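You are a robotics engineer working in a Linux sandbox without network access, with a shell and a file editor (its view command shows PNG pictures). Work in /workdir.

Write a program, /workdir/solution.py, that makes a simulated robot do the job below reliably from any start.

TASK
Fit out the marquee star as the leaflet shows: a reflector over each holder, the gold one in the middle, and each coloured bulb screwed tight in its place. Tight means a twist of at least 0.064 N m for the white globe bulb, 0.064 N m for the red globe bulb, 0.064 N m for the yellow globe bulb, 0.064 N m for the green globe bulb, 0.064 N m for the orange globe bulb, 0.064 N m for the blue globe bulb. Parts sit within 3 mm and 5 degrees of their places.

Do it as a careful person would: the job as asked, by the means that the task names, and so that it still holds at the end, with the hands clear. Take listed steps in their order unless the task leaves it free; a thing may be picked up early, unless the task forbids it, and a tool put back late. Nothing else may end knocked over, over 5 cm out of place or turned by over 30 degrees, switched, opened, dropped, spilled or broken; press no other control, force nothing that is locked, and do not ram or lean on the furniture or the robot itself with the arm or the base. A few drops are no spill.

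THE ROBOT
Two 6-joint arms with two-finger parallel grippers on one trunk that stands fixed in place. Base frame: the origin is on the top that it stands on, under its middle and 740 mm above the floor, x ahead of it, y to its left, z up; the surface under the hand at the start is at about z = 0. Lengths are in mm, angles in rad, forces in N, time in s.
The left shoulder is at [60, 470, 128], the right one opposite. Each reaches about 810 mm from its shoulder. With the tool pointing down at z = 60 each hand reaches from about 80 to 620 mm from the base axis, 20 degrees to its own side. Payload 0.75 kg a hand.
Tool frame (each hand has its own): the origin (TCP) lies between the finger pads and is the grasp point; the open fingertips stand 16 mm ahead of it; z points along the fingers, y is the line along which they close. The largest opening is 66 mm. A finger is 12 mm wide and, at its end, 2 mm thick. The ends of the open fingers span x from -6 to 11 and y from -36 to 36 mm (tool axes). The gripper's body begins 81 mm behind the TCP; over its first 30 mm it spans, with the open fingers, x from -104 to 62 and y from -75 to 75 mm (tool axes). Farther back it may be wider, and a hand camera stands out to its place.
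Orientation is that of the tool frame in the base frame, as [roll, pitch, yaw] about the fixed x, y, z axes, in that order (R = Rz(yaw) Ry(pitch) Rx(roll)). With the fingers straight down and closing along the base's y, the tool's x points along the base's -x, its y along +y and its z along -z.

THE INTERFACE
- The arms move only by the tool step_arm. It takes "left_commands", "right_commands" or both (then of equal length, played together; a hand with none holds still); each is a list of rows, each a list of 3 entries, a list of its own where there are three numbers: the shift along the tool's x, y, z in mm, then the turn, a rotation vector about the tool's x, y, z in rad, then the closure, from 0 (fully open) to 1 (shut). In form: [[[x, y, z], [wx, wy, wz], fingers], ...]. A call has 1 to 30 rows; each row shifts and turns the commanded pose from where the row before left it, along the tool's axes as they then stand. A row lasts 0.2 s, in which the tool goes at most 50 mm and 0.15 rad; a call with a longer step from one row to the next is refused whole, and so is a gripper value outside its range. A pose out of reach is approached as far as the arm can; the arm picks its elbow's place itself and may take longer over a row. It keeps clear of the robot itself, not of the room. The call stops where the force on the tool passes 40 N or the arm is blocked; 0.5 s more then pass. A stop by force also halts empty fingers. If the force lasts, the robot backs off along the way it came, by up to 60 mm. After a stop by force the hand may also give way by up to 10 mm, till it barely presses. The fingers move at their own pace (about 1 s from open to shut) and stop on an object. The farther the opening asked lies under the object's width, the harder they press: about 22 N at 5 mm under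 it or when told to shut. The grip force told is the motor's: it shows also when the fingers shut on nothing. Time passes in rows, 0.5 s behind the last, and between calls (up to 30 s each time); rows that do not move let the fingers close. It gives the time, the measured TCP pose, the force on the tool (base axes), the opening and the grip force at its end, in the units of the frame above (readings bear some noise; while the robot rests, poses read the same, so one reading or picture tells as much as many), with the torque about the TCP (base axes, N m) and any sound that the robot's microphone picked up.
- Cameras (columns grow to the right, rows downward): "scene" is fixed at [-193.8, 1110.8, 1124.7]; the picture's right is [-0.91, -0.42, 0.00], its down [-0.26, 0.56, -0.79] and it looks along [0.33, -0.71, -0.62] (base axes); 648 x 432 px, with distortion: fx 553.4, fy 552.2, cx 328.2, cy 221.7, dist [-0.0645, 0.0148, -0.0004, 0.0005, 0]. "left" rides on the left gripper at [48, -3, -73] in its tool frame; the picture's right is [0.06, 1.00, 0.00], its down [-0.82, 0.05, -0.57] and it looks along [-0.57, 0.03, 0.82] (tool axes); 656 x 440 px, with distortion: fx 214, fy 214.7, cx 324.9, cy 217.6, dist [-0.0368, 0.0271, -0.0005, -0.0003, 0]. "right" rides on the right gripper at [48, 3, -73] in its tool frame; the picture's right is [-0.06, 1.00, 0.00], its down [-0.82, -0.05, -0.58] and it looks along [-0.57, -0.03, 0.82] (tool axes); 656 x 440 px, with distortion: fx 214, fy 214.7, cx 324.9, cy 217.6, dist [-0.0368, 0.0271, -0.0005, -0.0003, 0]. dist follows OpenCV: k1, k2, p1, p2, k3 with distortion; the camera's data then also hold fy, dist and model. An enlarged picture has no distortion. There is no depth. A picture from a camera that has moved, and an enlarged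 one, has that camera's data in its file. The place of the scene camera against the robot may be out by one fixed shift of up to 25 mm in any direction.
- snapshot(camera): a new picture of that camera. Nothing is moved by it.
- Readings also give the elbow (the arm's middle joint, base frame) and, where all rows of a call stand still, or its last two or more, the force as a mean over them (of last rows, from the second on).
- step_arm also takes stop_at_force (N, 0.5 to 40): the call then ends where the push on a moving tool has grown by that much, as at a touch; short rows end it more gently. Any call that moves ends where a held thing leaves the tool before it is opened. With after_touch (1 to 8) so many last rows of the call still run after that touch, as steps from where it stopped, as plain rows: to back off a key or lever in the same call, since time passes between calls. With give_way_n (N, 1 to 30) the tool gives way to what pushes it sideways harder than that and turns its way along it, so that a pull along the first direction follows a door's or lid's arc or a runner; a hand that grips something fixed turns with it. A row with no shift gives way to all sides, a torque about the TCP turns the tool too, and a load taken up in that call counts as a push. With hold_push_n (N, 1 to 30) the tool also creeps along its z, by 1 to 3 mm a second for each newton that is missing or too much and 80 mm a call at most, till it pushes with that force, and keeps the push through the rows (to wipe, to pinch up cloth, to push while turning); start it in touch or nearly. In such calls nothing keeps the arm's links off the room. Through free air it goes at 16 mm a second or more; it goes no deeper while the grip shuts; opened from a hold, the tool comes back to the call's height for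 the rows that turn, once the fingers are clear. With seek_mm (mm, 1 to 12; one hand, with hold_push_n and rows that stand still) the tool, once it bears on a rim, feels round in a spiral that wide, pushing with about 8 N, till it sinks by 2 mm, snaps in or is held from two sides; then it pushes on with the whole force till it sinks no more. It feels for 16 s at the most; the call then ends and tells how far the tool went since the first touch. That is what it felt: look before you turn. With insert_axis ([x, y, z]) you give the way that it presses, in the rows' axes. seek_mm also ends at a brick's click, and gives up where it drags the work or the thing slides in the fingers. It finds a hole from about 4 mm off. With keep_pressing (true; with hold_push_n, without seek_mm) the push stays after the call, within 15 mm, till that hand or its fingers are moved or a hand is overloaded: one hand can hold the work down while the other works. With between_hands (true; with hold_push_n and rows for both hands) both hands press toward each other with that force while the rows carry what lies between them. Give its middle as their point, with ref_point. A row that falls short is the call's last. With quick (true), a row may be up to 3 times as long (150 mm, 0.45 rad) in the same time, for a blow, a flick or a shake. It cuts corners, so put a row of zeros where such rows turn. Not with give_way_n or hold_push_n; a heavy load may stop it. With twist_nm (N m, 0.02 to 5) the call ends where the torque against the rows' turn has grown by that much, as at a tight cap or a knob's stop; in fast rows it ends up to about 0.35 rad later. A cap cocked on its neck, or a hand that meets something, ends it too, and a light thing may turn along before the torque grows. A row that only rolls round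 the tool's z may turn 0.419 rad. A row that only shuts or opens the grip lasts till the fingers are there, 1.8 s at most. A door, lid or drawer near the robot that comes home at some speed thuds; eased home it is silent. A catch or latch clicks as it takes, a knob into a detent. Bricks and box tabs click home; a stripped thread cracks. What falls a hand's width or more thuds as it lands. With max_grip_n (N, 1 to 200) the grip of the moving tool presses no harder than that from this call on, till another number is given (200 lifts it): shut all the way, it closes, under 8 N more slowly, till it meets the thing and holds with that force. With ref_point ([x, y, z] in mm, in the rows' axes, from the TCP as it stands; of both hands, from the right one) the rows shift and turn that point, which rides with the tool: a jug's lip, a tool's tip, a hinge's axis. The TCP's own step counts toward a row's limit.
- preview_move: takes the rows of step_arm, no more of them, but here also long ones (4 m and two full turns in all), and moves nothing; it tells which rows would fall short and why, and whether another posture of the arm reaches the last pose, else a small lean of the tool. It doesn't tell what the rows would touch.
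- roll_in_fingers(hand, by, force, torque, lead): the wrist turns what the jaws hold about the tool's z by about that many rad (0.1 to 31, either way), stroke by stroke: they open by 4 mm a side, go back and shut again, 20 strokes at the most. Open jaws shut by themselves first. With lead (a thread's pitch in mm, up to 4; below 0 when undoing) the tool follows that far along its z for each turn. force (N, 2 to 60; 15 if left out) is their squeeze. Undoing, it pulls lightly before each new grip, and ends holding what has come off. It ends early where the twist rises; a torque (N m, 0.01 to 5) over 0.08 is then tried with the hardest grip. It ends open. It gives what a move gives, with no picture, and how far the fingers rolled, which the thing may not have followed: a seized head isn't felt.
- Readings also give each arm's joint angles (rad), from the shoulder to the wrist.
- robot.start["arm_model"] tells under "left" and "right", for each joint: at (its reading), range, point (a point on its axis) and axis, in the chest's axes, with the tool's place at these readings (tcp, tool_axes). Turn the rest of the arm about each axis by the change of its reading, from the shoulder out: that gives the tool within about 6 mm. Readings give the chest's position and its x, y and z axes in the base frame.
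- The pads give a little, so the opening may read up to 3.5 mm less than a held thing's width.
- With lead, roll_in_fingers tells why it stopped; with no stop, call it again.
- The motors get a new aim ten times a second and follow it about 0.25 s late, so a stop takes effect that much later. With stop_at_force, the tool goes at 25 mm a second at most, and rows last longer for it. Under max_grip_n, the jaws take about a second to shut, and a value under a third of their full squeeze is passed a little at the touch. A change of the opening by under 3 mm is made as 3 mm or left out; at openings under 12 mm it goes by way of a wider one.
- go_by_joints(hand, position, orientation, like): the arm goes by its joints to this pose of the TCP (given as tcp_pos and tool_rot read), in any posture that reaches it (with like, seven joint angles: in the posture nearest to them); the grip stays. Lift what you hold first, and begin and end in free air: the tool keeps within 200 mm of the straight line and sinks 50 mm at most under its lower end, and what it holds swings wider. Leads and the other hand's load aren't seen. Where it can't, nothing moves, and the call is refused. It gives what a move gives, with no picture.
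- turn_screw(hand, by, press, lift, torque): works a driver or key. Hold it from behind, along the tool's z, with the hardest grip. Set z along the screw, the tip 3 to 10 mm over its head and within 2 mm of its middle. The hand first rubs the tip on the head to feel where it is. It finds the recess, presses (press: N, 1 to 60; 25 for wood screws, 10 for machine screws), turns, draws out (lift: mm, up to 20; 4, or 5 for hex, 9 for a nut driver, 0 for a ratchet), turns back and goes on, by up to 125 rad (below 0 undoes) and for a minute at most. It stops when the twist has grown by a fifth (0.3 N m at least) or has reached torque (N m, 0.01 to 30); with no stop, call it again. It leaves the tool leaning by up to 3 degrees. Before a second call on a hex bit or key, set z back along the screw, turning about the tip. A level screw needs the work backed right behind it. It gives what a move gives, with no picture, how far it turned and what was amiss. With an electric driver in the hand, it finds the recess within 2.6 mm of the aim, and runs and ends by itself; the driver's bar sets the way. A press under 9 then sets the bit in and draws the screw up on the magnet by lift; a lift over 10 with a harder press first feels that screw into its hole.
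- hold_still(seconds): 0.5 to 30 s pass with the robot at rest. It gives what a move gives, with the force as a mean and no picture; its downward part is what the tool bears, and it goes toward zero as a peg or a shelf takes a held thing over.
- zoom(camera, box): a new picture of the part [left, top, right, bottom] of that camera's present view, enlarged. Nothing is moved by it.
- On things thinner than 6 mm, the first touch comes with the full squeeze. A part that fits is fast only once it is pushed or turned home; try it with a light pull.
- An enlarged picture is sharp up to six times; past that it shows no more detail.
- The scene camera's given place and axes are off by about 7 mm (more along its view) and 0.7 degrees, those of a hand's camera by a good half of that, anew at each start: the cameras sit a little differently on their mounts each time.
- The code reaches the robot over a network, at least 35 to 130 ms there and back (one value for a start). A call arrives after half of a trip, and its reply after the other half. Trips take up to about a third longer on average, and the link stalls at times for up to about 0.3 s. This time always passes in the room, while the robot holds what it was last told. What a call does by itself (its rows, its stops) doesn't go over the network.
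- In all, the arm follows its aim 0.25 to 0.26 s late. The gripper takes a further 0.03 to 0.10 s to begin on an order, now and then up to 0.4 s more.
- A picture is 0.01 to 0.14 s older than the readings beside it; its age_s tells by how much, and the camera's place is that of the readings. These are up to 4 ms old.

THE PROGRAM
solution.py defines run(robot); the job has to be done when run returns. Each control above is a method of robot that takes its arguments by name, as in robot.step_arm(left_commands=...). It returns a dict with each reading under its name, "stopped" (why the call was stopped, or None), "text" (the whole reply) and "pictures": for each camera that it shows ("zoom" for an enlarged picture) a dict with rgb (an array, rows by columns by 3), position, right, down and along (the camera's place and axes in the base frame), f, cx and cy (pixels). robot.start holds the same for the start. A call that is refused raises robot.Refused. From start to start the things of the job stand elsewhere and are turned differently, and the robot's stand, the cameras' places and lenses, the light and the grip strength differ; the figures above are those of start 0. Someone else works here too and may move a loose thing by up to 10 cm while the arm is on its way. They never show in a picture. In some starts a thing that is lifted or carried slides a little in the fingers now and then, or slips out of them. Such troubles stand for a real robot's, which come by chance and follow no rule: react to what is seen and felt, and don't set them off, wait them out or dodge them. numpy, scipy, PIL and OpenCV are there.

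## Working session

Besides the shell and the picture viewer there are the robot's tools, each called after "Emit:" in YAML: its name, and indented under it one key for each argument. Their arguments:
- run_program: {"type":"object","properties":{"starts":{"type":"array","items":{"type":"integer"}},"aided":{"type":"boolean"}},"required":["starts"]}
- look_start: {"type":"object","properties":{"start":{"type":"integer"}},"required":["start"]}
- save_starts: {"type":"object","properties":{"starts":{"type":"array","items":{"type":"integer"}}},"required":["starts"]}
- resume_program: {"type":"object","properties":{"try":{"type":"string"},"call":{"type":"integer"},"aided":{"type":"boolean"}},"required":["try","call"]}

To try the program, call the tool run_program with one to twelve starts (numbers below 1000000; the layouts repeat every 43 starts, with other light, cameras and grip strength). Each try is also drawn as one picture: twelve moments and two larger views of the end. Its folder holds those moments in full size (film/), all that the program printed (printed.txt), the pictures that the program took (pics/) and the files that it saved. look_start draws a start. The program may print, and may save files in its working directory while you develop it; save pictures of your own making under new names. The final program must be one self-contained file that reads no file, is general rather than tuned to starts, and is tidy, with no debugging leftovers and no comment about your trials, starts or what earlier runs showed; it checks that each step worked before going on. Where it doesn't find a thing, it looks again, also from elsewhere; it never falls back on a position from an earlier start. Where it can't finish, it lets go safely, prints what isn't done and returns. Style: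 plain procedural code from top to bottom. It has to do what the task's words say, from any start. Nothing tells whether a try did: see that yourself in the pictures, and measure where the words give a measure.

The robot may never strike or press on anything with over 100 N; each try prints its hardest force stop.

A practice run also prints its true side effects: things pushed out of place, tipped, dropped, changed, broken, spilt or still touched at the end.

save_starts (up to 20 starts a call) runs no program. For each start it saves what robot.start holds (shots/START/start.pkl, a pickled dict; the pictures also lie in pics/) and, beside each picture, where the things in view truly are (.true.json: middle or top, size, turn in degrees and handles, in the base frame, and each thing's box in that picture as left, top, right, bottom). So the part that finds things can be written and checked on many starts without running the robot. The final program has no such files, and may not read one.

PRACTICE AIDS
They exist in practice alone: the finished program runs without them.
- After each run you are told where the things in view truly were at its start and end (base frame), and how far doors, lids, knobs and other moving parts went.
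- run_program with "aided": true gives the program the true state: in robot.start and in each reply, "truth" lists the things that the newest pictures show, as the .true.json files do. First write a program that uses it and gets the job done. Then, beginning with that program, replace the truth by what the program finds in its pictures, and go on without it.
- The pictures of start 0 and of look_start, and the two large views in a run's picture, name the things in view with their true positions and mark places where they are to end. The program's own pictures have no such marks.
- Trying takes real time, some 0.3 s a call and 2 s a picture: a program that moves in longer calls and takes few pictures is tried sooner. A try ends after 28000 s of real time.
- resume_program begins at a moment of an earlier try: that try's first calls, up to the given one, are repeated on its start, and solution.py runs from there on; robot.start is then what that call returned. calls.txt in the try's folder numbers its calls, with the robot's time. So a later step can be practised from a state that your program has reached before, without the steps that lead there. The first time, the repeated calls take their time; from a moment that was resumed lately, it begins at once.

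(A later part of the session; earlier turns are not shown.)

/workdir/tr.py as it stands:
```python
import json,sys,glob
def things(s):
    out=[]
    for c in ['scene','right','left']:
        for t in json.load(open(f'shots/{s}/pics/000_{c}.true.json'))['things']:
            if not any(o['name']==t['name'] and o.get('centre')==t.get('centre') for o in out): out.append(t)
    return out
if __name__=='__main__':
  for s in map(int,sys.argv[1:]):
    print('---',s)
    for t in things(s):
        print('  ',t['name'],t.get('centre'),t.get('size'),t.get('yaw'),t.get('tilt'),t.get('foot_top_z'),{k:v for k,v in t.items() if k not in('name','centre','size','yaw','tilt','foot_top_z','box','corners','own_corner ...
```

View /workdir/pics/scenes0.png

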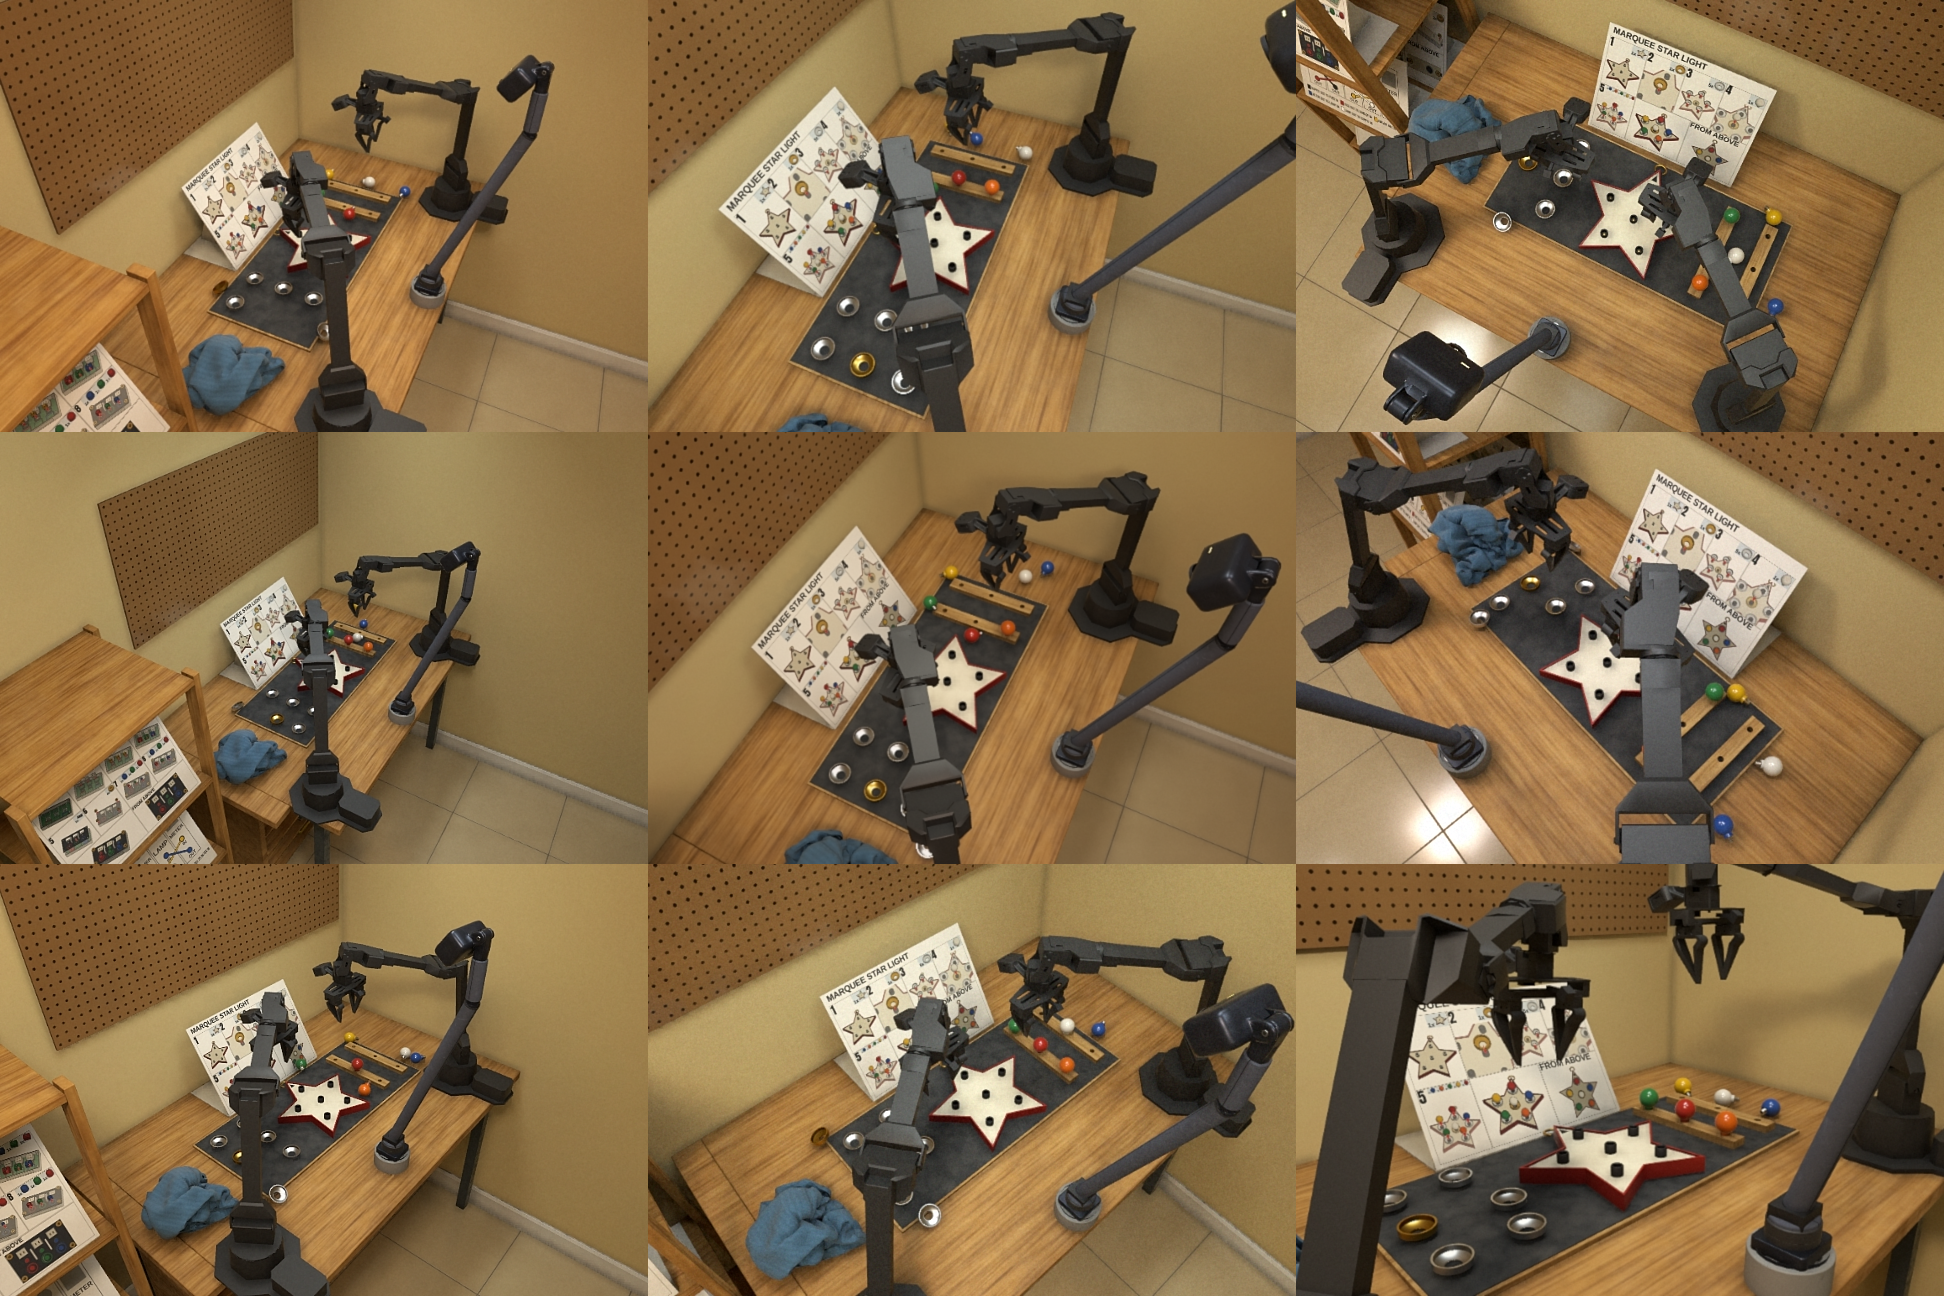

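```bash
cd /workdir; cat > tr2.py <<'E'
from tr import *
import sys
for s in map(int,sys.argv[1:]):
    T=things(s)
    print('---',s, [ (t['name'][8:],t['centre'],t.get('yaw')) for t in T if t['name'].startswith('marquee')], [(t['name'],t['centre']) for t in T if not any(k in t['name'] for k in ['marquee','bulb','reflector','board'])])
    print('   R',' '.join('%s(%d,%d,%d|t%d)'%(t['name'][0],*t['centre'],t['tilt']) for t in T if 'reflector' in t['name']))
    print('   B',' '.join('%s(%d,%d,%d|t%d)'%(t['name'][0],*t['centre'],t['tilt']) for t in T if 'bulb' in t['name']))
E
python3 tr2.py $(seq 9 29)
```

```text
--- 9 [('star', [376.0, -47.0, 32.0], -90.0), ('star leaflet', [648.0, -61.0, 133.0], -91.0)] [('blue t-shirt', [353.0, 484.0, 46.0])]
   R g(374,273,20|t0) s(545,233,15|t27) s(202,250,15|t27) s(401,140,20|t0) s(469,168,20|t0) s(279,273,20|t0)
   B w(216,-477,20|t90) r(374,-262,42|t0) y(511,-405,31|t90) g(469,-262,42|t0) o(279,-262,42|t0) b(279,-367,42|t0)
--- 10 [('star', [376.0, -47.0, 32.0], -90.0), ('star leaflet', [644.0, -47.0, 133.0], -90.0)] [('blue t-shirt', [353.0, 484.0, 46.0])]
   R g(374,273,20|t0) s(469,273,20|t0) s(279,168,20|t0) s(374,168,20|t0) s(469,168,20|t0) s(279,273,20|t0)
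   B w(389,-305,31|t90) r(354,-208,31|t90) y(500,-401,30|t90) g(447,-196,35|t129) o(279,-262,42|t0) b(409,-447,20|t90)
--- 11 [('star', [376.0, -47.0, 32.0], -90.0), ('star leaflet', [648.0, -58.0, 133.0], -90.0)] [('blue t-shirt', [353.0, 485.0, 46.0])]
   R g(374,273,20|t0) s(469,273,20|t0) s(279,168,20|t0) s(394,148,20|t0) s(469,168,20|t0) s(279,273,20|t0)
   B w(381,-439,20|t90) r(374,-262,42|t0) y(591,-366,24|t129) g(524,-250,30|t90) o(279,-262,42|t0) b(279,-367,42|t0)
--- 12 [('star', [376.0, -47.0, 32.0], -90.0), ('star leaflet', [644.0, -47.0, 133.0], -90.0)] []
   R g(374,273,20|t0) s(469,273,20|t0) s(204,269,15|t29) s(374,168,20|t0) s(469,168,20|t0) s(279,273,20|t0)
   B w(436,-442,20|t90) r(374,-262,42|t0) y(518,-378,31|t90) g(469,-262,42|t0) o(311,-215,30|t90) b(296,-461,20|t90)
--- 13 [('star', [376.0, -47.0, 32.0], -90.0), ('star leaflet', [644.0, -47.0, 133.0], -90.0)] [('blue t-shirt', [353.0, 484.0, 46.0])]
   R g(374,273,20|t0) s(544,286,15|t29) s(279,168,20|t0) s(374,168,20|t0) s(469,168,20|t0) s(279,273,20|t0)
   B w(407,-447,20|t90) r(374,-262,42|t0) y(511,-333,30|t90) g(469,-262,42|t0) o(309,-221,30|t90) b(275,-449,20|t90)
--- 14 [('star', [376.0, -47.0, 32.0], -90.0), ('star leaflet', [648.0, -65.0, 133.0], -90.0)] [('blue t-shirt', [353.0, 485.0, 46.0])]
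   R g(203,304,15|t27) s(542,254,16|t34) s(290,147,20|t0) s(379,155,20|t0) s(469,168,20|t0) s(279,273,20|t0)
   B w(374,-367,42|t0) r(374,-262,42|t0) y(527,-402,31|t90) g(534,-212,31|t103) o(279,-262,42|t0) b(365,-462,20|t90)
--- 15 [('star', [376.0, -47.0, 32.0], -90.0), ('star leaflet', [644.0, -47.0, 133.0], -90.0)] [('blue t-shirt', [353.0, 484.0, 46.0])]
   R g(545,246,15|t27) s(469,273,20|t0) s(306,144,20|t0) s(374,168,20|t0) s(469,168,20|t0) s(203,305,15|t27)
   B w(374,-367,42|t0) r(374,-262,42|t0) y(511,-395,31|t92) g(469,-262,42|t0) o(279,-262,42|t0) b(288,-463,20|t90)
--- 16 [('star', [376.0, -47.0, 32.0], -90.0), ('star leaflet', [650.0, -48.0, 133.0], -90.0)] [('blue t-shirt', [353.0, 484.0, 46.0])]
   R g(374,273,20|t0) s(469,273,20|t0) s(279,168,20|t0) s(374,168,20|t0) s(469,168,20|t0) s(279,273,20|t0)
   B w(357,-304,31|t90) r(395,-225,30|t90) y(517,-367,31|t92) g(523,-254,30|t90) o(274,-229,31|t92) b(199,-452,20|t90)
--- 17 [('star', [376.0, -47.0, 32.0], -90.0), ('star leaflet', [648.0, -86.0, 133.0], -91.0)] []
   R g(374,273,20|t0) s(469,273,20|t0) s(279,168,20|t0) s(374,168,20|t0) s(495,154,20|t0) s(279,273,20|t0)
   B w(374,-367,42|t0) r(374,-262,42|t0) y(469,-367,42|t0) g(469,-262,42|t0) o(279,-262,42|t0) b(409,-439,19|t90)
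--- 18 [('star', [376.0, -47.0, 32.0], -90.0), ('star leaflet', [644.0, -47.0, 133.0], -90.0)] []
   R g(374,273,20|t0) s(469,273,20|t0) s(279,168,20|t0) s(374,168,20|t0) s(440,152,20|t0) s(279,273,20|t0)
   B w(290,-451,20|t90) r(374,-262,42|t0) y(518,-363,31|t92) g(469,-262,42|t0) o(279,-262,42|t0) b(366,-451,20|t90)
--- 19 [('star', [376.0, -47.0, 32.0], -90.0), ('star leaflet', [644.0, -47.0, 133.0], -90.0)] [('blue t-shirt', [353.0, 484.0, 46.0])]
   R g(374,273,20|t0) s(469,273,20|t0) s(279,168,20|t0) s(374,168,20|t0) s(469,168,20|t0) s(279,273,20|t0)
   B w(445,-446,20|t90) r(406,-231,32|t98) y(469,-367,42|t0) g(469,-262,42|t0) o(279,-262,42|t0) b(266,-437,20|t90)
--- 20 [('star', [376.0, -47.0, 32.0], -90.0), ('star leaflet', [644.0, -47.0, 133.0], -90.0)] []
   R g(374,273,20|t0) s(544,278,15|t29) s(279,168,20|t0) s(374,168,20|t0) s(469,148,20|t0) s(206,289,16|t34)
   B w(394,-457,20|t90) r(374,-262,42|t0) y(527,-390,30|t90) g(394,-219,27|t64) o(279,-262,42|t0) b(276,-462,20|t90)
--- 21 [('star', [376.0, -47.0, 32.0], -90.0), ('star leaflet', [644.0, -47.0, 133.0], -90.0)] []
   R g(206,261,16|t34) s(469,273,20|t0) s(279,168,20|t0) s(374,168,20|t0) s(469,168,20|t0) s(279,273,20|t0)
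   B w(249,-457,16|t64) r(374,-262,42|t0) y(520,-394,35|t129) g(460,-210,35|t129) o(279,-262,42|t0) b(325,-455,20|t90)
--- 22 [('star', [376.0, -47.0, 32.0], -90.0), ('star leaflet', [644.0, -47.0, 133.0], -90.0)] [('blue t-shirt', [353.0, 484.0, 46.0])]
   R g(374,273,20|t0) s(469,273,20|t0) s(279,168,20|t0) s(374,168,20|t0) s(472,139,20|t0) s(279,273,20|t0)
   B w(374,-367,42|t0) r(335,-226,31|t90) y(521,-352,31|t90) g(468,-225,30|t90) o(279,-262,42|t0) b(256,-447,20|t90)
--- 23 [('star', [376.0, -47.0, 32.0], -90.0), ('star leaflet', [648.0, -8.0, 133.0], -91.0)] []
   R g(374,273,20|t0) s(469,273,20|t0) s(290,149,20|t0) s(374,168,20|t0) s(469,168,20|t0) s(279,273,20|t0)
   B w(436,-541,17|t64) r(374,-262,42|t0) y(575,-348,16|t64) g(456,-190,35|t129) o(514,-299,30|t90) b(282,-437,20|t90)
--- 24 [('star', [376.0, -47.0, 32.0], -90.0), ('star leaflet', [644.0, -47.0, 133.0], -90.0)] []
   R g(374,273,20|t0) s(469,273,20|t0) s(279,168,20|t0) s(374,168,20|t0) s(469,168,20|t0) s(544,286,15|t29)
   B w(385,-436,20|t90) r(374,-262,42|t0) y(494,-403,31|t92) g(469,-262,42|t0) o(295,-227,31|t91) b(248,-449,20|t90)
--- 25 [('star', [376.0, -47.0, 32.0], -90.0), ('star leaflet', [652.0, -25.0, 133.0], -90.0)] [('blue t-shirt', [353.0, 485.0, 46.0])]
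   R g(542,248,16|t35) s(469,273,20|t0) s(279,168,20|t0) s(374,168,20|t0) s(469,168,20|t0) s(279,273,20|t0)
   B w(374,-367,42|t0) r(351,-208,31|t90) y(490,-315,31|t90) g(490,-228,27|t64) o(279,-262,42|t0) b(444,-445,20|t90)
--- 26 [('star', [376.0, -47.0, 32.0], -90.0), ('star leaflet', [649.0, -34.0, 133.0], -89.0)] [('blue t-shirt', [353.0, 484.0, 46.0])]
   R g(374,273,20|t0) s(544,260,15|t31) s(280,153,20|t0) s(374,168,20|t0) s(469,168,20|t0) s(279,273,20|t0)
   B w(214,-444,20|t90) r(377,-218,35|t129) y(515,-340,30|t90) g(461,-208,31|t90) o(279,-262,42|t0) b(382,-605,20|t90)
--- 27 [('star', [376.0, -47.0, 32.0], -90.0), ('star leaflet', [644.0, -47.0, 133.0], -90.0)] []
   R g(374,273,20|t0) s(469,273,20|t0) s(279,168,20|t0) s(374,168,20|t0) s(490,147,20|t0) s(279,273,20|t0)
   B w(239,-452,20|t90) r(358,-222,30|t90) y(519,-337,31|t90) g(473,-220,35|t129) o(279,-262,42|t0) b(431,-454,20|t90)
--- 28 [('star', [376.0, -47.0, 32.0], -90.0), ('star leaflet', [644.0, -47.0, 133.0], -90.0)] [('blue t-shirt', [353.0, 485.0, 46.0])]
   R g(542,281,16|t35) s(469,273,20|t0) s(279,168,20|t0) s(374,168,20|t0) s(469,168,20|t0) s(279,273,20|t0)
   B w(374,-367,42|t0) r(374,-262,42|t0) y(514,-401,31|t90) g(469,-262,42|t0) o(279,-262,42|t0) b(357,-463,20|t90)
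--- 29 [('star', [376.0, -47.0, 32.0], -90.0), ('star leaflet', [651.0, -56.0, 133.0], -91.0)] [('blue t-shirt', [353.0, 484.0, 46.0])]
   R g(533,227,20|t0) s(469,273,20|t0) s(279,168,20|t0) s(374,168,20|t0) s(469,168,20|t0) s(209,332,14|t24)
   B w(223,-434,20|t90) r(374,-262,42|t0) y(469,-367,42|t0) g(469,-262,42|t0) o(561,-418,17|t64) b(279,-367,42|t0)
```

View /workdir/runs/002_start1/pics/000_scene.png

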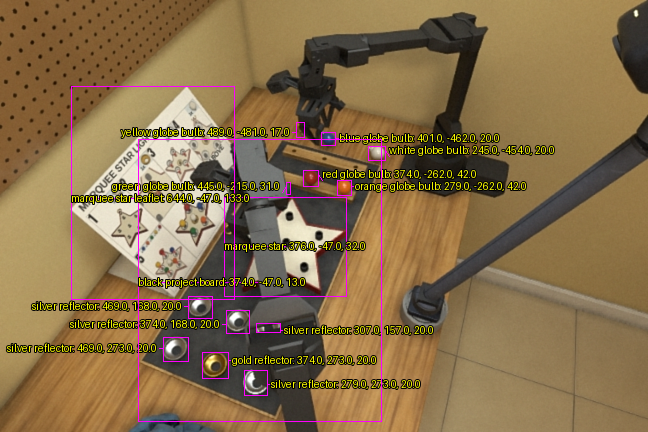

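```bash
cd /workdir; cat > solution.py <<'E'
import numpy as np
def run(robot):
    print(robot.start.keys())
    print(robot.start.get('truth'))
    r=robot.zoom(camera='scene',box=[290,10,490,200])
    print({k:v for k,v in r.items() if k!='pictures'}); print({k:{a:(b if a!='rgb' else b.shape) for a,b in v.items()} for k,v in r['pictures'].items()})
    r=robot.zoom(camera='scene',box=[375,115,455,190])
    r=robot.zoom(camera='scene',box=[310,25,410,115])
    r=robot.zoom(camera='scene',box=[400,50,490,130])
    r=robot.zoom(camera='scene',box=[300,70,400,160])
    r=robot.zoom(camera='scene',box=[390,190,500,320])
    r=robot.zoom(camera='scene',box=[180,180,290,250])
    r=robot.zoom(camera='scene',box=[280,160,400,290])
E
```

```text
(no output)
```

Emit:
run_program:
  starts: [2]
  aided: true

```text
start 2: the program ran to its end; ended at 1 s after 8 calls; force stops 0; side effects: none; picture: runs/004_start2/film.png
truly, at the start (base frame, mm): gold reflector middle [374.0, 273.0, 20.0], turned -90.0 degrees; silver reflector middle [469.0, 273.0, 20.0], turned -90.0 degrees; silver reflector middle [279.0, 168.0, 20.0], turned -90.0 degrees; silver reflector middle [374.0, 168.0, 20.0], turned -90.0 degrees; silver reflector middle [469.0, 168.0, 20.0], turned -90.0 degrees; silver reflector middle [204.0, 250.0, 15.0], turned 142.0 degrees; white globe bulb middle [378.0, -310.0, 31.0], turned 61.0 degrees; red globe bulb middle [374.0, -262.0, 42.0], turned -90.0 degrees; yellow globe bulb middle [525.0, -354.0, 30.0], turned -30.0 degrees; green globe bulb middle [469.0, -262.0, 42.0], turned -90.0 degrees; orange globe bulb middle [279.0, -262.0, 42.0], turned -90.0 degrees; blue globe bulb middle [308.0, -453.0, 20.0], turned 179.0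 degrees; marquee star middle [376.0, -47.0, 32.0], turned -90.0 degrees; black project board middle [374.0, -47.0, 13.0], turned -90.0 degrees; marquee star leaflet middle [649.0, -18.0, 133.0], turned -89.0 degrees; blue t-shirt middle [353.0, 484.0, 46.0], its own corners (two of the hem, then the upper outer ends) [[311.0, 386.0, 2.0], [329.0, 418.0, 1.0], [392.0, 387.0, 30.0], [379.0, 388.0, 4.0]], the middle of its top edge [374.0, 543.0, 79.0], 12% lying open
truly, at the end (base frame, mm): gold reflector middle [374.0, 273.0, 20.0], turned -90.0 degrees; silver reflector middle [469.0, 273.0, 20.0], turned -90.0 degrees; silver reflector middle [279.0, 168.0, 20.0], turned -90.0 degrees; silver reflector middle [374.0, 168.0, 20.0], turned -90.0 degrees; silver reflector middle [469.0, 168.0, 20.0], turned -90.0 degrees; silver reflector middle [204.0, 250.0, 15.0], turned 142.0 degrees; white globe bulb middle [378.0, -310.0, 31.0], turned 61.0 degrees; red globe bulb middle [374.0, -262.0, 42.0], turned -90.0 degrees; yellow globe bulb middle [525.0, -354.0, 30.0], turned -30.0 degrees; green globe bulb middle [469.0, -262.0, 42.0], turned -90.0 degrees; orange globe bulb middle [279.0, -262.0, 42.0], turned -90.0 degrees; blue globe bulb middle [308.0, -453.0, 20.0], turned 179.0 degrees; marquee star middle [376.0, -47.0, 32.0], turned -90.0 degrees; black project board middle [374.0, -47.0, 13.0], turned -90.0 degrees; marquee star leaflet middle [649.0, -18.0, 133.0], turned -89.0 degrees; blue t-shirt middle [353.0, 484.0, 46.0], its own corners (two of the hem, then the upper outer ends) [[311.0, 386.0, 2.0], [329.0, 418.0, 1.0], [392.0, 387.0, 30.0], [379.0, 388.0, 4.0]], the middle of its top edge [374.0, 543.0, 79.0], 12% lying open
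: 0, 'foot_top_z': [11.0, 28.0]}, {'name': 'silver reflector', 'centre': [279.0, 168.0, 20.0], 'size': [50.0, 50.0, 17.0], 'yaw': -90.0, 'tilt': 0, 'foot_top_z': [11.0, 28.0]}, {'name': 'silver reflector', 'centre': [374.0, 168.0, 20.0], 'size': [50.0, 50.0, 17.0], 'yaw': -90.0, 'tilt': 0, 'foot_top_z': [11.0, 28.0]}, {'name': 'silver reflector', 'centre': [469.0, 168.0, 20.0], 'size': [50.0, 50.0, 17.0], 'yaw': -90.0, 'tilt': 0, 'foot_top_z': [11.0, 28.0]}, {'name': 'silver reflector', 'centre': [204.0, 250.0, 15.0], 'size': [50.0, 50.0, 17.0], 'yaw': 142.0, 'tilt': 29, 'foot_top_z': [-9.0, 40.0]}, {'name': 'white globe bulb', 'centre': [378.0, -310.0, 31.0], 'size': [39.0, 39.0, 55.0], 'yaw': 61.0, 'tilt': 90, 'foot_top_z': [4.0, 57.0]}, {'name': 'red globe bulb', 'centre': [374.0, -262.0, 42.0], 'size': [39.0, 39.0, 55.0], 'yaw': -90.0, 'tilt': 0, 'foot_top_z': [14.0, 69.0]}, {'name': 'yellow globe bulb', 'centre': [525.0, -354.0, 30.0], 'size': [39.0, 39.0, 55.0], 'yaw': -30.0, 'tilt': 90, 'foot_top_z': [7.0, 53.0]}, {'name': 'green globe bulb', 'centre': [469.0, -262.0, 42.0], 'size': [39.0, 39.0, 55.0], 'yaw': -90.0, 'tilt': 0, 'foot_top_z': [14.0, 69.0]}, {'name': 'orange globe bulb', 'centre': [279.0, -262.0, 42.0], 'size': [39.0, 39.0, 55.0], 'yaw': -90.0, 'tilt': 0, 'foot_top_z': [14.0, 69.0]}, {'name': 'blue globe bulb', 'centre': [308.0, -453.0, 20.0], 'size': [39.0, 39.0, 55.0], 'yaw': 179.0, 'tilt': 90, 'foot_top_z': [0.0, 39.0]}, {'name': 'marquee star', 'centre': [376.0, -47.0, 32.0], 'size': [291.0, 296.0, 41.0], 'yaw': -90.0, 'tilt': 0, 'foot_top_z': [11.0, 52.0]}, {'name': 'black project board', 'centre': [374.0, -47.0, 13.0], 'size': [740.0, 320.0, 26.0], 'yaw': -90.0, 'tilt': 0, 'foot_top_z': [0.0, 26.0]}, {'name': 'marquee star leaflet', 'centre': [649.0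, -18.0, 133.0], 'size': [420.0, 193.0, 265.0], 'yaw': -89.0, 'tilt': 0, 'foot_top_z': [0.0, 265.0]}, {'name': 'blue t-shirt', 'centre': [353.0, 484.0, 46.0], 'corners': [[251.0, 389.0, 15.0], [448.0, 404.0, 5.0], [470.0, 530.0, 9.0], [267.0, 572.0, 68.0]], 'top_z': 141.0, 'own_corners': [[311.0, 386.0, 2.0], [329.0, 418.0, 1.0], [392.0, 387.0, 30.0], [379.0, 388.0, 4.0]], 'lies_open': 0.12, 'neck': [374.0, 543.0, 79.0]}]}
{'zoom': {'position': array([ -21.6, -208.5, 1338.8]), 'right': array([ 0.4538, -0.8911,  0.    ]), 'down': array([-0.8499, -0.4329, -0.3004]), 'along': array([ 0.2677,  0.1363, -0.9538]), 'f': 1248.9, 'cx': 182.4, 'cy': 485.3, 'age_s': 0.029, 'rgb': (436, 648, 3)}}
```

```bash
cd /workdir; ls -R runs/004_start2; cat runs/004_start2/calls.txt; head -c 1500 runs/004_start2/printed.txt
```

```text
runs/004_start2:
calls.txt
film
film.png
pics
printed.txt
solution.py

runs/004_start2/film:
00_0s.png
01_0s.png
02_0s.png
03_0s.png
04_0s.png
05_0s.png
06_1s.png
07_1s.png
08_1s.png
09_1s.png
10_1s.png
11_1s.png

runs/004_start2/pics:
000_left.json
000_left.png
000_right.json
000_right.png
000_scene.json
000_scene.png
001_zoom.json
001_zoom.png
002_zoom.json
002_zoom.png
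003_zoom.json
003_zoom.png
004_zoom.json
004_zoom.png
005_zoom.json
005_zoom.png
006_zoom.json
006_zoom.png
007_zoom.json
007_zoom.png
008_zoom.json
008_zoom.png
1 0.1 s zoom
2 0.2 s zoom
3 0.3 s zoom
4 0.5 s zoom
5 0.5 s zoom
6 0.6 s zoom
7 0.7 s zoom
8 0.8 s zoom
dict_keys(['stopped', 'text', 'time', 'left_tcp_pos', 'left_tool_rot', 'left_ft_force', 'left_torque', 'left_grip_width', 'left_grasp_force', 'left_joint angles', 'left_elbow', 'right_tcp_pos', 'right_tool_rot', 'right_ft_force', 'right_torque', 'right_grip_width', 'right_grasp_force', 'right_joint angles', 'right_elbow', 'chest position', 'chest axes', 'truth', 'pictures', 'arm_model'])
[{'name': 'gold reflector', 'centre': [374.0, 273.0, 20.0], 'size': [50.0, 50.0, 17.0], 'yaw': -90.0, 'tilt': 0, 'foot_top_z': [11.0, 28.0]}, {'name': 'silver reflector', 'centre': [469.0, 273.0, 20.0], 'size': [50.0, 50.0, 17.0], 'yaw': -90.0, 'tilt': 0, 'foot_top_z': [11.0, 28.0]}, {'name': 'silver reflector', 'centre': [279.0, 168.0, 20.0], 'size': [50.0, 50.0, 17.0], 'yaw': -90.0, 'tilt': 0, 'foot_top_z': [11.0, 28.0]}, {'name': 'silver reflector', 'centre': [374.0, 168.0, 20.0], 'size': [50.0, 50.0, 17.0], 'yaw': -90.0, 'tilt': 0, 'foot_top_z': [11.0, 28.0]}, {'name': 'silver reflector', 'centre': [469.0, 168.0, 20.0], 'size': [50.0, 50.0, 17.0], 'yaw': -90.0, 'tilt': 0, 'foot_top_z': [11.0, 28.0]}, {'name': 'silver reflector', 'centre': [204.0, 250.0, 15.0], 'size': [50.0, 50.0, 17.0], 'yaw': 142.0, 'tilt': 29, 'foot_top_z': [-9.0, 40.0]}, {'name': 'white globe bulb', 'centre': [378.0, -310.0, 31.0], 'size': [39.0, 39.0, 55.0], 'yaw': 61.0, 'tilt': 90, 'foot_top_z': [4.0, 57.0]}, {'name': 'red globe bulb', 'centre': [374.0, -262.0, 42.0], 'size': [39.0, 39.0, 55.0], 'yaw': -90.0, 'tilt'
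```

```bash
cd /workdir; cat > mont.py <<'E'
import sys
from PIL import Image, ImageDraw
def mont(files,out,cols=3,scale=1.0):
    ims=[Image.open(f).convert('RGB') for f in files]
    w=int(max(i.width for i in ims)*scale);h=int(max(i.height for i in ims)*scale)
    rows=(len(ims)+cols-1)//cols
    W=Image.new('RGB',(w*cols,h*rows))
    for k,i in enumerate(ims):
        i=i.resize((int(i.width*scale),int(i.height*scale)),Image.LANCZOS)
        ImageDraw.Draw(i).text((3,3),files[k].split('/')[-1],fill=(255,255,0))
        W.paste(i,(w*(k%cols),h*(k//cols)))
    W.save(out)
if __name__=='__main__':
    mont(sys.argv[4:],sys.argv[1],int(sys.argv[2]),float(sys.argv[3]))
E
python3 mont.py pics/m.png 3 1 runs/004_start2/pics/00[1-8]_zoom.png
```

```text
(no output)
```

View /workdir/pics/m.png

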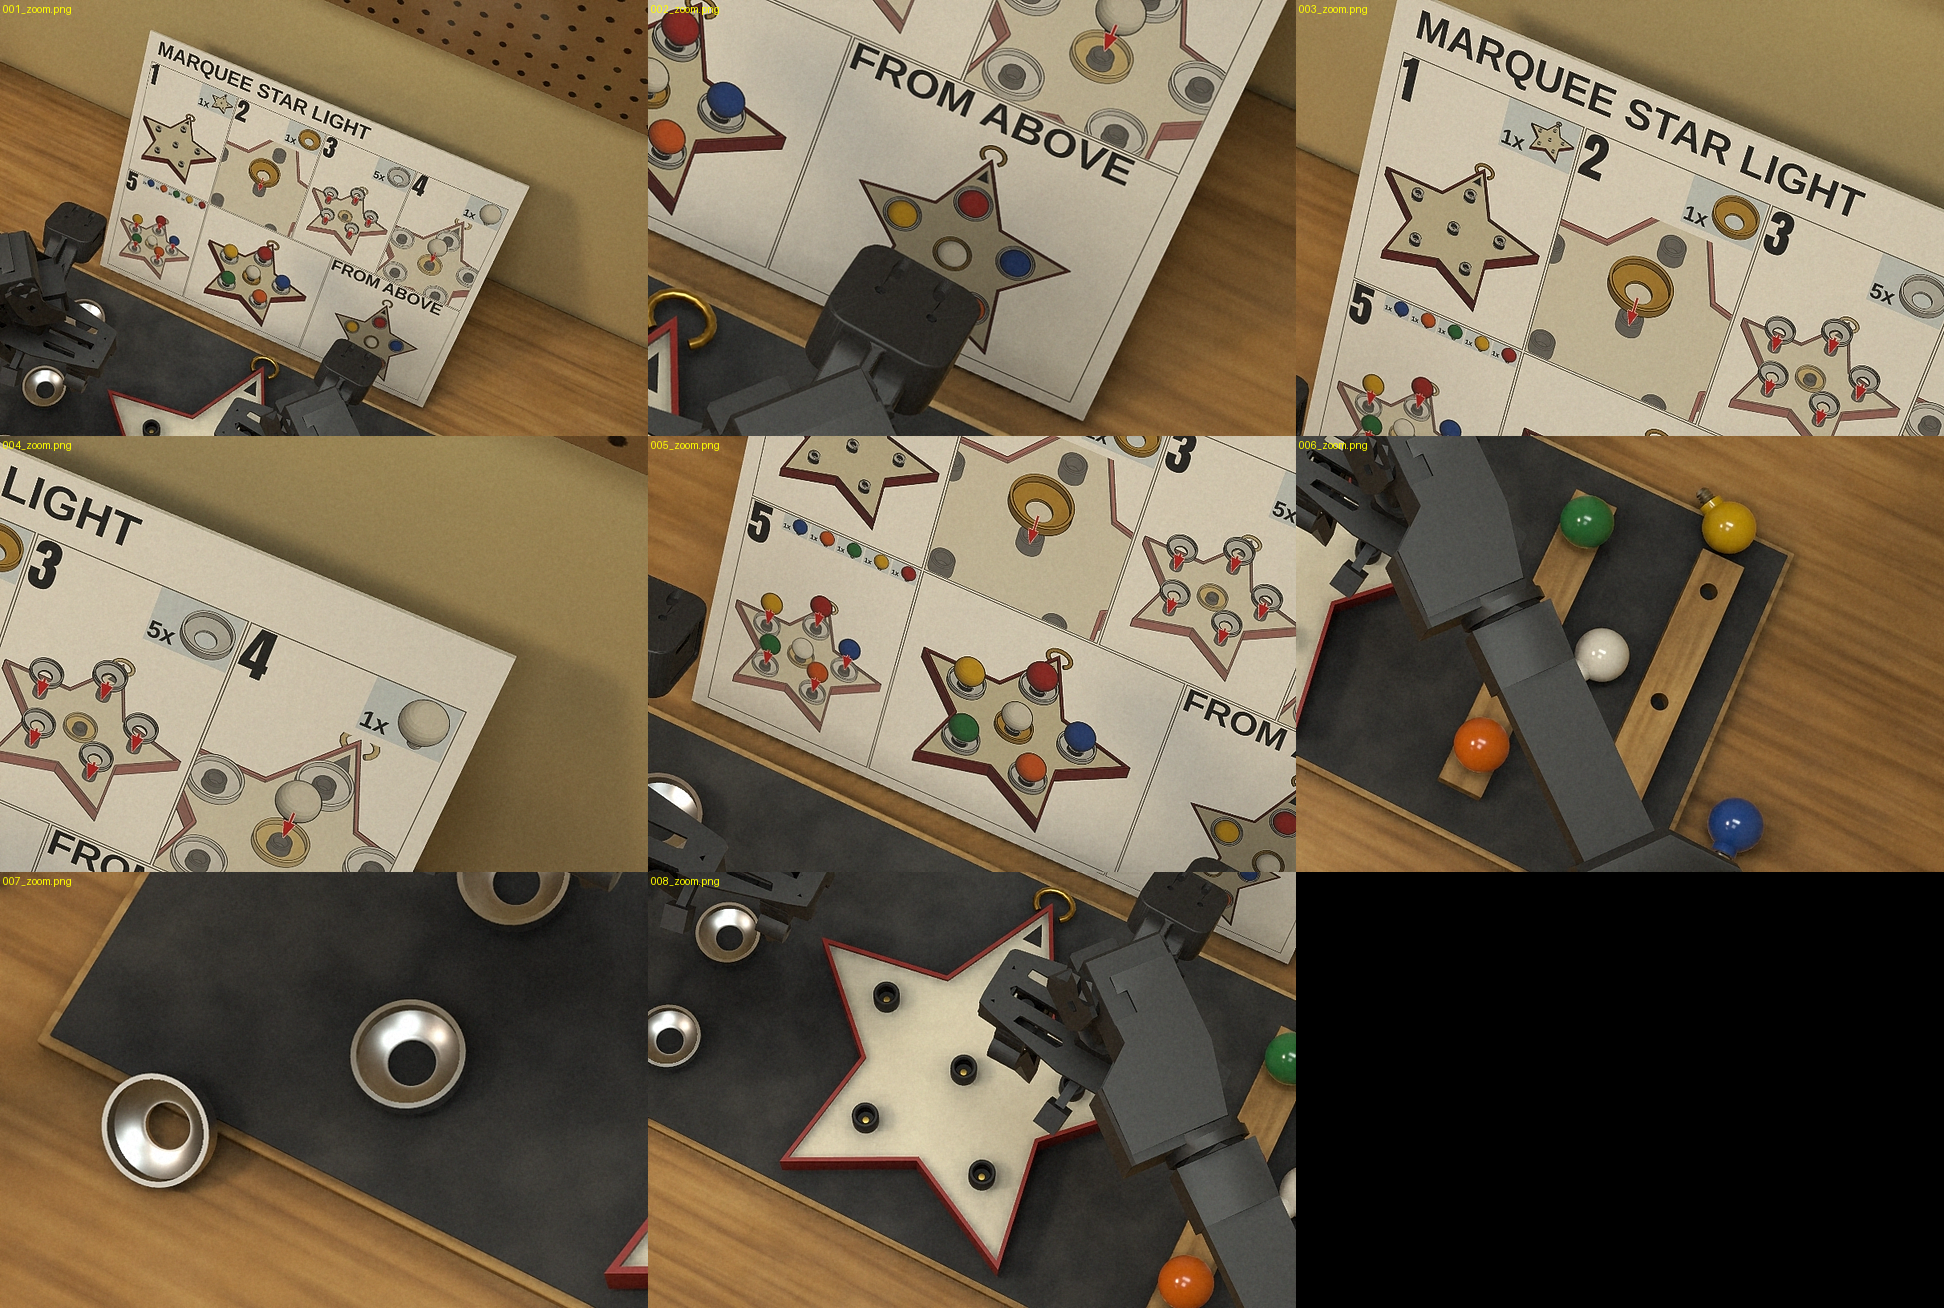

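View /workdir/runs/004_start2/film.png

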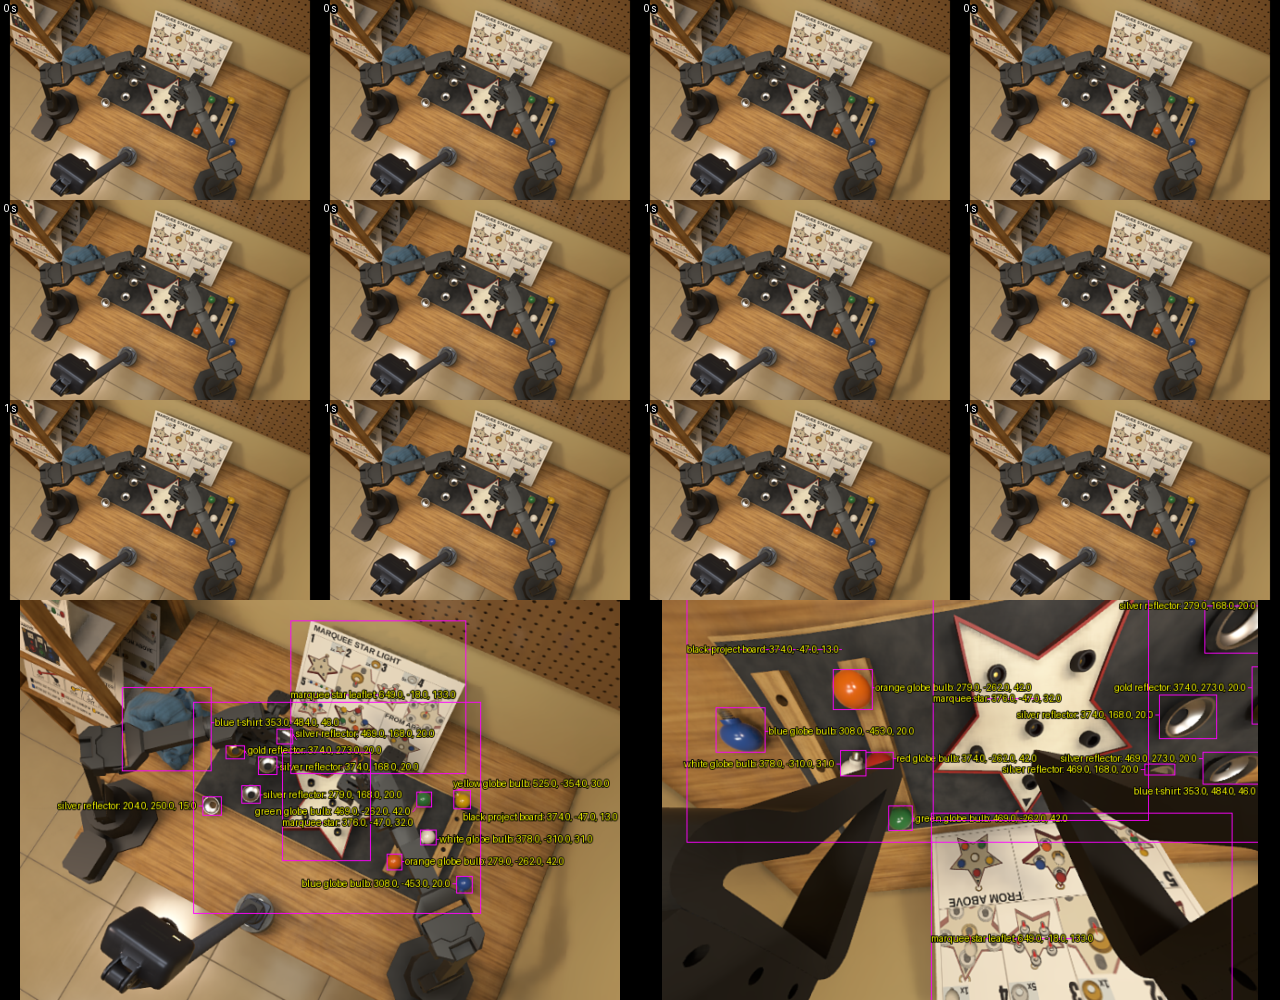

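```bash
cd /workdir; cat > leaf.py <<'E'
import pickle,numpy as np,cv2
from tr import things
def proj(p,P):
    d=P-p['position'];x=d@p['right'];y=d@p['down'];z=d@p['along']
    x=x/z;y=y/z;r2=x*x+y*y;k=p['dist'];s=1+k[0]*r2+k[1]*r2*r2
    return np.stack([p['f']*x*s+p['cx'],p['fy']*y*s+p['cy']],-1)
tiles=[]
for s in range(30):
    d=pickle.load(open(f'shots/{s}/start.pkl','rb'))
    c=[t for t in things(s) if 'leaflet' in t['name']][0]['centre']
    u,v=np.meshgrid(np.linspace(230,-230,380),np.linspace(160,-20,150))
    P=np.stack([c[0]-96+v*0.45,c[1]+u,v*0.89],-1)
    p=d['pictures']['scene'];m=proj(p,P).astype(np.float32)
    t=cv2.remap(p['rgb'],m[...,0],m[...,1],cv2.INTER_CUBIC).copy()
    cv2.putText(t,str(s),(3,15),0,0.5,(255,0,0),1);tiles.append(t)
W=np.vstack([np.hstack(tiles[i*5:i*5+5]) for i in range(6)])
cv2.imwrite('pics/m.png',W[...,::-1])
E
python3 leaf.py
mkdir -p dev; cat > dev/base.py <<'E'
import numpy as np, pickle, time
from scipy.spatial.transform import Rotation as Rot
np.set_printoptions(precision=2,suppress=True,linewidth=200)
def pose(r,h):
    return np.array(r[h+'_tcp_pos'],float),Rot.from_euler('xyz',r[h+'_tool_rot']).as_matrix()
DOWN=np.diag([-1.,1,-1])
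def orient(yaw=0,tilt=0):
    return Rot.from_euler('z',yaw,degrees=True).as_matrix()@Rot.from_euler('y',-tilt,degrees=True).as_matrix()@DOWN
def rows_to(p0,R0,p1,R1,g,step=25,ang=0.12):
    w=Rot.from_matrix(R0.T@R1).as_rotvec()
    n=int(max(1,np.ceil(np.linalg.norm(p1-p0)/step),np.ceil(np.linalg.norm(w)/ang)))
    rows=[];R=R0
    for i in range(n):
        rows.append([(R.T@((p1-p0)/n)).tolist(),(w/n).tolist(),g]);R=R@Rot.from_rotvec(w/n).as_matrix()
    return rows
E
cat dev/base.py > solution.py; cat >> solution.py <<'E'
def run(robot):
    h='right'
    r=robot.start
    p,R=pose(r,h)
    def show(tag,r,pc=None,Rc=None):
        p,R=pose(r,h)
        print(tag,'t',r['time'],p,'' if pc is None else (p-pc,np.degrees(Rot.from_matrix(R@Rc.T).as_rotvec())),r[h+'_ft_force'],r[h+'_joint angles'],list(r['pictures']),r['stopped'])
    pc=np.array([330,-200,160.]);Rc=orient(40,0)
    t=time.time()
    r=robot.step_arm(right_commands=rows_to(p,R,pc,Rc,0));show('go',r,pc,Rc)
    print(r['text'],time.time()-t)
    for i in range(3):
        r=robot.step_arm(right_commands=[[[0,0,0],[0,0,0],0]]*3);show('zero',r,pc,Rc)
    for d in ([1,0,0],[-1,0,0],[0,1,0],[0,-1,0],[0,0,1],[0,0,-1]):
        for i in range(6):
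            q=pc+np.array(d)*1.5
            r=robot.step_arm(right_commands=rows_to(pc,Rc,q,Rc,0));pc=q;show(str(d),r,pc,Rc)
    r=robot.hold_still(seconds=3);show('hold',r,pc,Rc)
    print(robot.preview_move(right_commands=rows_to(pc,Rc,np.array([420,60,80.]),Rc,0))['text'])
    print(time.time()-t)
E
```

```text
(no output)
```

Emit:
run_program:
  starts: [0]

```text
start 0: the program ran to its end; ended at 39 s after 42 calls; force stops 0; side effects: none; picture: runs/005_start0/film.png
truly, at the start (base frame, mm): gold reflector middle [542.0, 235.0, 16.0], turned 14.0 degrees; silver reflector middle [469.0, 273.0, 20.0], turned -90.0 degrees; silver reflector middle [279.0, 168.0, 20.0], turned -90.0 degrees; silver reflector middle [374.0, 168.0, 20.0], turned -90.0 degrees; silver reflector middle [469.0, 168.0, 20.0], turned -90.0 degrees; silver reflector middle [204.0, 256.0, 15.0], turned -70.0 degrees; white globe bulb middle [361.0, -440.0, 20.0], turned 12.0 degrees; red globe bulb middle [339.0, -231.0, 33.0], turned 86.0 degrees; yellow globe bulb middle [500.0, -414.0, 31.0], turned -106.0 degrees; green globe bulb middle [469.0, -262.0, 42.0], turned -90.0 degrees; orange globe bulb middle [529.0, -345.0, 31.0], turned 88.0 degrees; blue globe bulb middle [220.0, -433.0, 20.0], turned 79.0 degrees; marquee star middle [376.0, -47.0, 32.0], turned -90.0 degrees; black project board middle [374.0, -47.0, 13.0], turned -90.0 degrees; marquee star leaflet middle [647.0, -63.0, 133.0], turned -89.0 degrees; blue t-shirt middle [353.0, 485.0, 46.0], its own corners (two of the hem, then the upper outer ends) [[310.0, 386.0, 2.0], [328.0, 418.0, 1.0], [392.0, 388.0, 30.0], [378.0, 389.0, 4.0]], the middle of its top edge [374.0, 543.0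, 79.0], 12% lying open
truly, at the end (base frame, mm): gold reflector middle [542.0, 235.0, 16.0], turned 14.0 degrees; silver reflector middle [469.0, 273.0, 20.0], turned -90.0 degrees; silver reflector middle [279.0, 168.0, 20.0], turned -90.0 degrees; silver reflector middle [374.0, 168.0, 20.0], turned -90.0 degrees; silver reflector middle [469.0, 168.0, 20.0], turned -90.0 degrees; silver reflector middle [204.0, 256.0, 15.0], turned -70.0 degrees; white globe bulb middle [361.0, -440.0, 20.0], turned 12.0 degrees; red globe bulb middle [339.0, -231.0, 33.0], turned 86.0 degrees; yellow globe bulb middle [500.0, -414.0, 31.0], turned -106.0 degrees; green globe bulb middle [469.0, -262.0, 42.0], turned -90.0 degrees; orange globe bulb middle [529.0, -345.0, 31.0], turned 88.0 degrees; blue globe bulb middle [220.0, -433.0, 20.0], turned 79.0 degrees; marquee star middle [376.0, -47.0, 32.0], turned -90.0 degrees; black project board middle [374.0, -47.0, 13.0], turned -90.0 degrees; marquee star leaflet middle [647.0, -63.0, 133.0], turned -89.0 degrees; blue t-shirt middle [353.0, 485.0, 46.0], its own corners (two of the hem, then the upper outer ends) [[310.0, 386.0, 2.0], [328.0, 418.0, 1.0], [392.0, 388.0, 30.0], [378.0, 389.0, 4.0]], the middle of its top edge [374.0, 543.0, 79.0], 12% lying open
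, 0.11, 0.0, 1.67, -0.002, 1.372, 0.089] [] None
[0, 0, 1] t 26.2 [ 330.7 -198.6  157.3] (array([ 0.7,  1.4, -4.2]), array([-0.44,  0.38, -0.09])) [2.6, 3.2, 0.0] [0.787, 0.11, 0.0, 1.672, -0.002, 1.372, 0.089] [] None
[0, 0, 1] t 27.0 [ 330.6 -198.7  157.3] (array([ 0.6,  1.3, -5.7]), array([-0.44,  0.38, -0.09])) [1.5, 2.3, -0.8] [0.787, 0.11, 0.0, 1.672, -0.002, 1.372, 0.089] [] None
[0, 0, 1] t 27.9 [ 329.6 -199.5  157.4] (array([-0.4,  0.5, -7.1]), array([-0.73,  0.73, -0.09])) [0.9, 1.0, -2.0] [0.787, 0.11, 0.0, 1.672, 0.0, 1.379, 0.089] [] None
[0, 0, 1] t 28.7 [ 329.  -199.9  157.6] (array([-1. ,  0.1, -8.4]), array([-0.93,  0.79, -0.09])) [0.5, 0.2, -2.6] [0.787, 0.11, 0.0, 1.672, 0.0, 1.382, 0.089] [] None
[0, 0, 1] t 29.5 [ 328.6 -200.7  158.4] (array([-1.4, -0.7, -9.1]), array([-1.08,  0.97, -0.09])) [-1.0, -2.1, -4.2] [0.787, 0.108, 0.0, 1.669, 0.0, 1.389, 0.089] [] None
[0, 0, 1] t 30.3 [ 328.5 -201.   159.2] (array([-1.5, -1. , -9.8]), array([-1.11,  1.01, -0.09])) [-0.2, -0.4, -4.1] [0.787, 0.108, 0.0, 1.667, 0.0, 1.395, 0.089] [] None
[0, 0, -1] t 31.1 [ 328.7 -200.9  159.6] (array([-1.3, -0.9, -7.9]), array([-1.11,  1.01, -0.09])) [-0.2, -0.3, -2.0] [0.787, 0.108, 0.0, 1.667, 0.0, 1.395, 0.089] [] None
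[0, 0, -1] t 31.9 [ 329.2 -200.3  159.8] (array([-0.8, -0.3, -6.2]), array([-0.93,  0.79, -0.09])) [1.5, 1.6, -0.4] [0.787, 0.108, 0.0, 1.667, 0.0, 1.389, 0.089] [] None
[0, 0, -1] t 32.7 [ 329.6 -199.9  159.8] (array([-0.4,  0.1, -4.7]), array([-0.73,  0.73, -0.09])) [2.0, 1.9, 0.1] [0.787, 0.108, 0.0, 1.667, 0.0, 1.388, 0.089] [] None
[0, 0, -1] t 33.5 [ 330.3 -199.2  159.7] (array([ 0.3,  0.8, -3.3]), array([-0.51,  0.47, -0.09])) [3.9, 4.2, 1.6] [0.787, 0.108, 0.0, 1.667, 0.0, 1.381, 0.089] [] None
[0, 0, -1] t 34.3 [ 330.4 -199.   159.1] (array([ 0.4,  1. , -2.4]), array([-0.47,  0.42, -0.09])) [4.1, 4.1, 2.3] [0.787, 0.108, 0.0, 1.669, 0.0, 1.377, 0.089] [] None
[0, 0, -1] t 35.3 [ 330.5 -198.7  158.1] (array([ 0.5,  1.3, -1.9]), array([-0.4 ,  0.34, -0.09])) [3.3, 4.0, 2.6] [0.787, 0.106, 0.0, 1.672, 0.0, 1.372, 0.089] [] None
hold t 38.9 [ 330.1 -199.1  157.6] (array([ 0.1,  0.9, -2.4]), array([-0.4 ,  0.34, -0.09])) [3.1, 2.9, 1.3] [0.787, 0.106, 0.0, 1.674, 0.0, 1.37, 0.089] [] None
right hand would fall short: row 10, 11, 12 (row 10: the arm is stretched; short by 18.0 mm and 0.0 rad; no clear posture reaches the last pose from here; it does with the tool turned by [0.332, -0.401, 0.0] rad about the base axes)
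27.403296947479248
```

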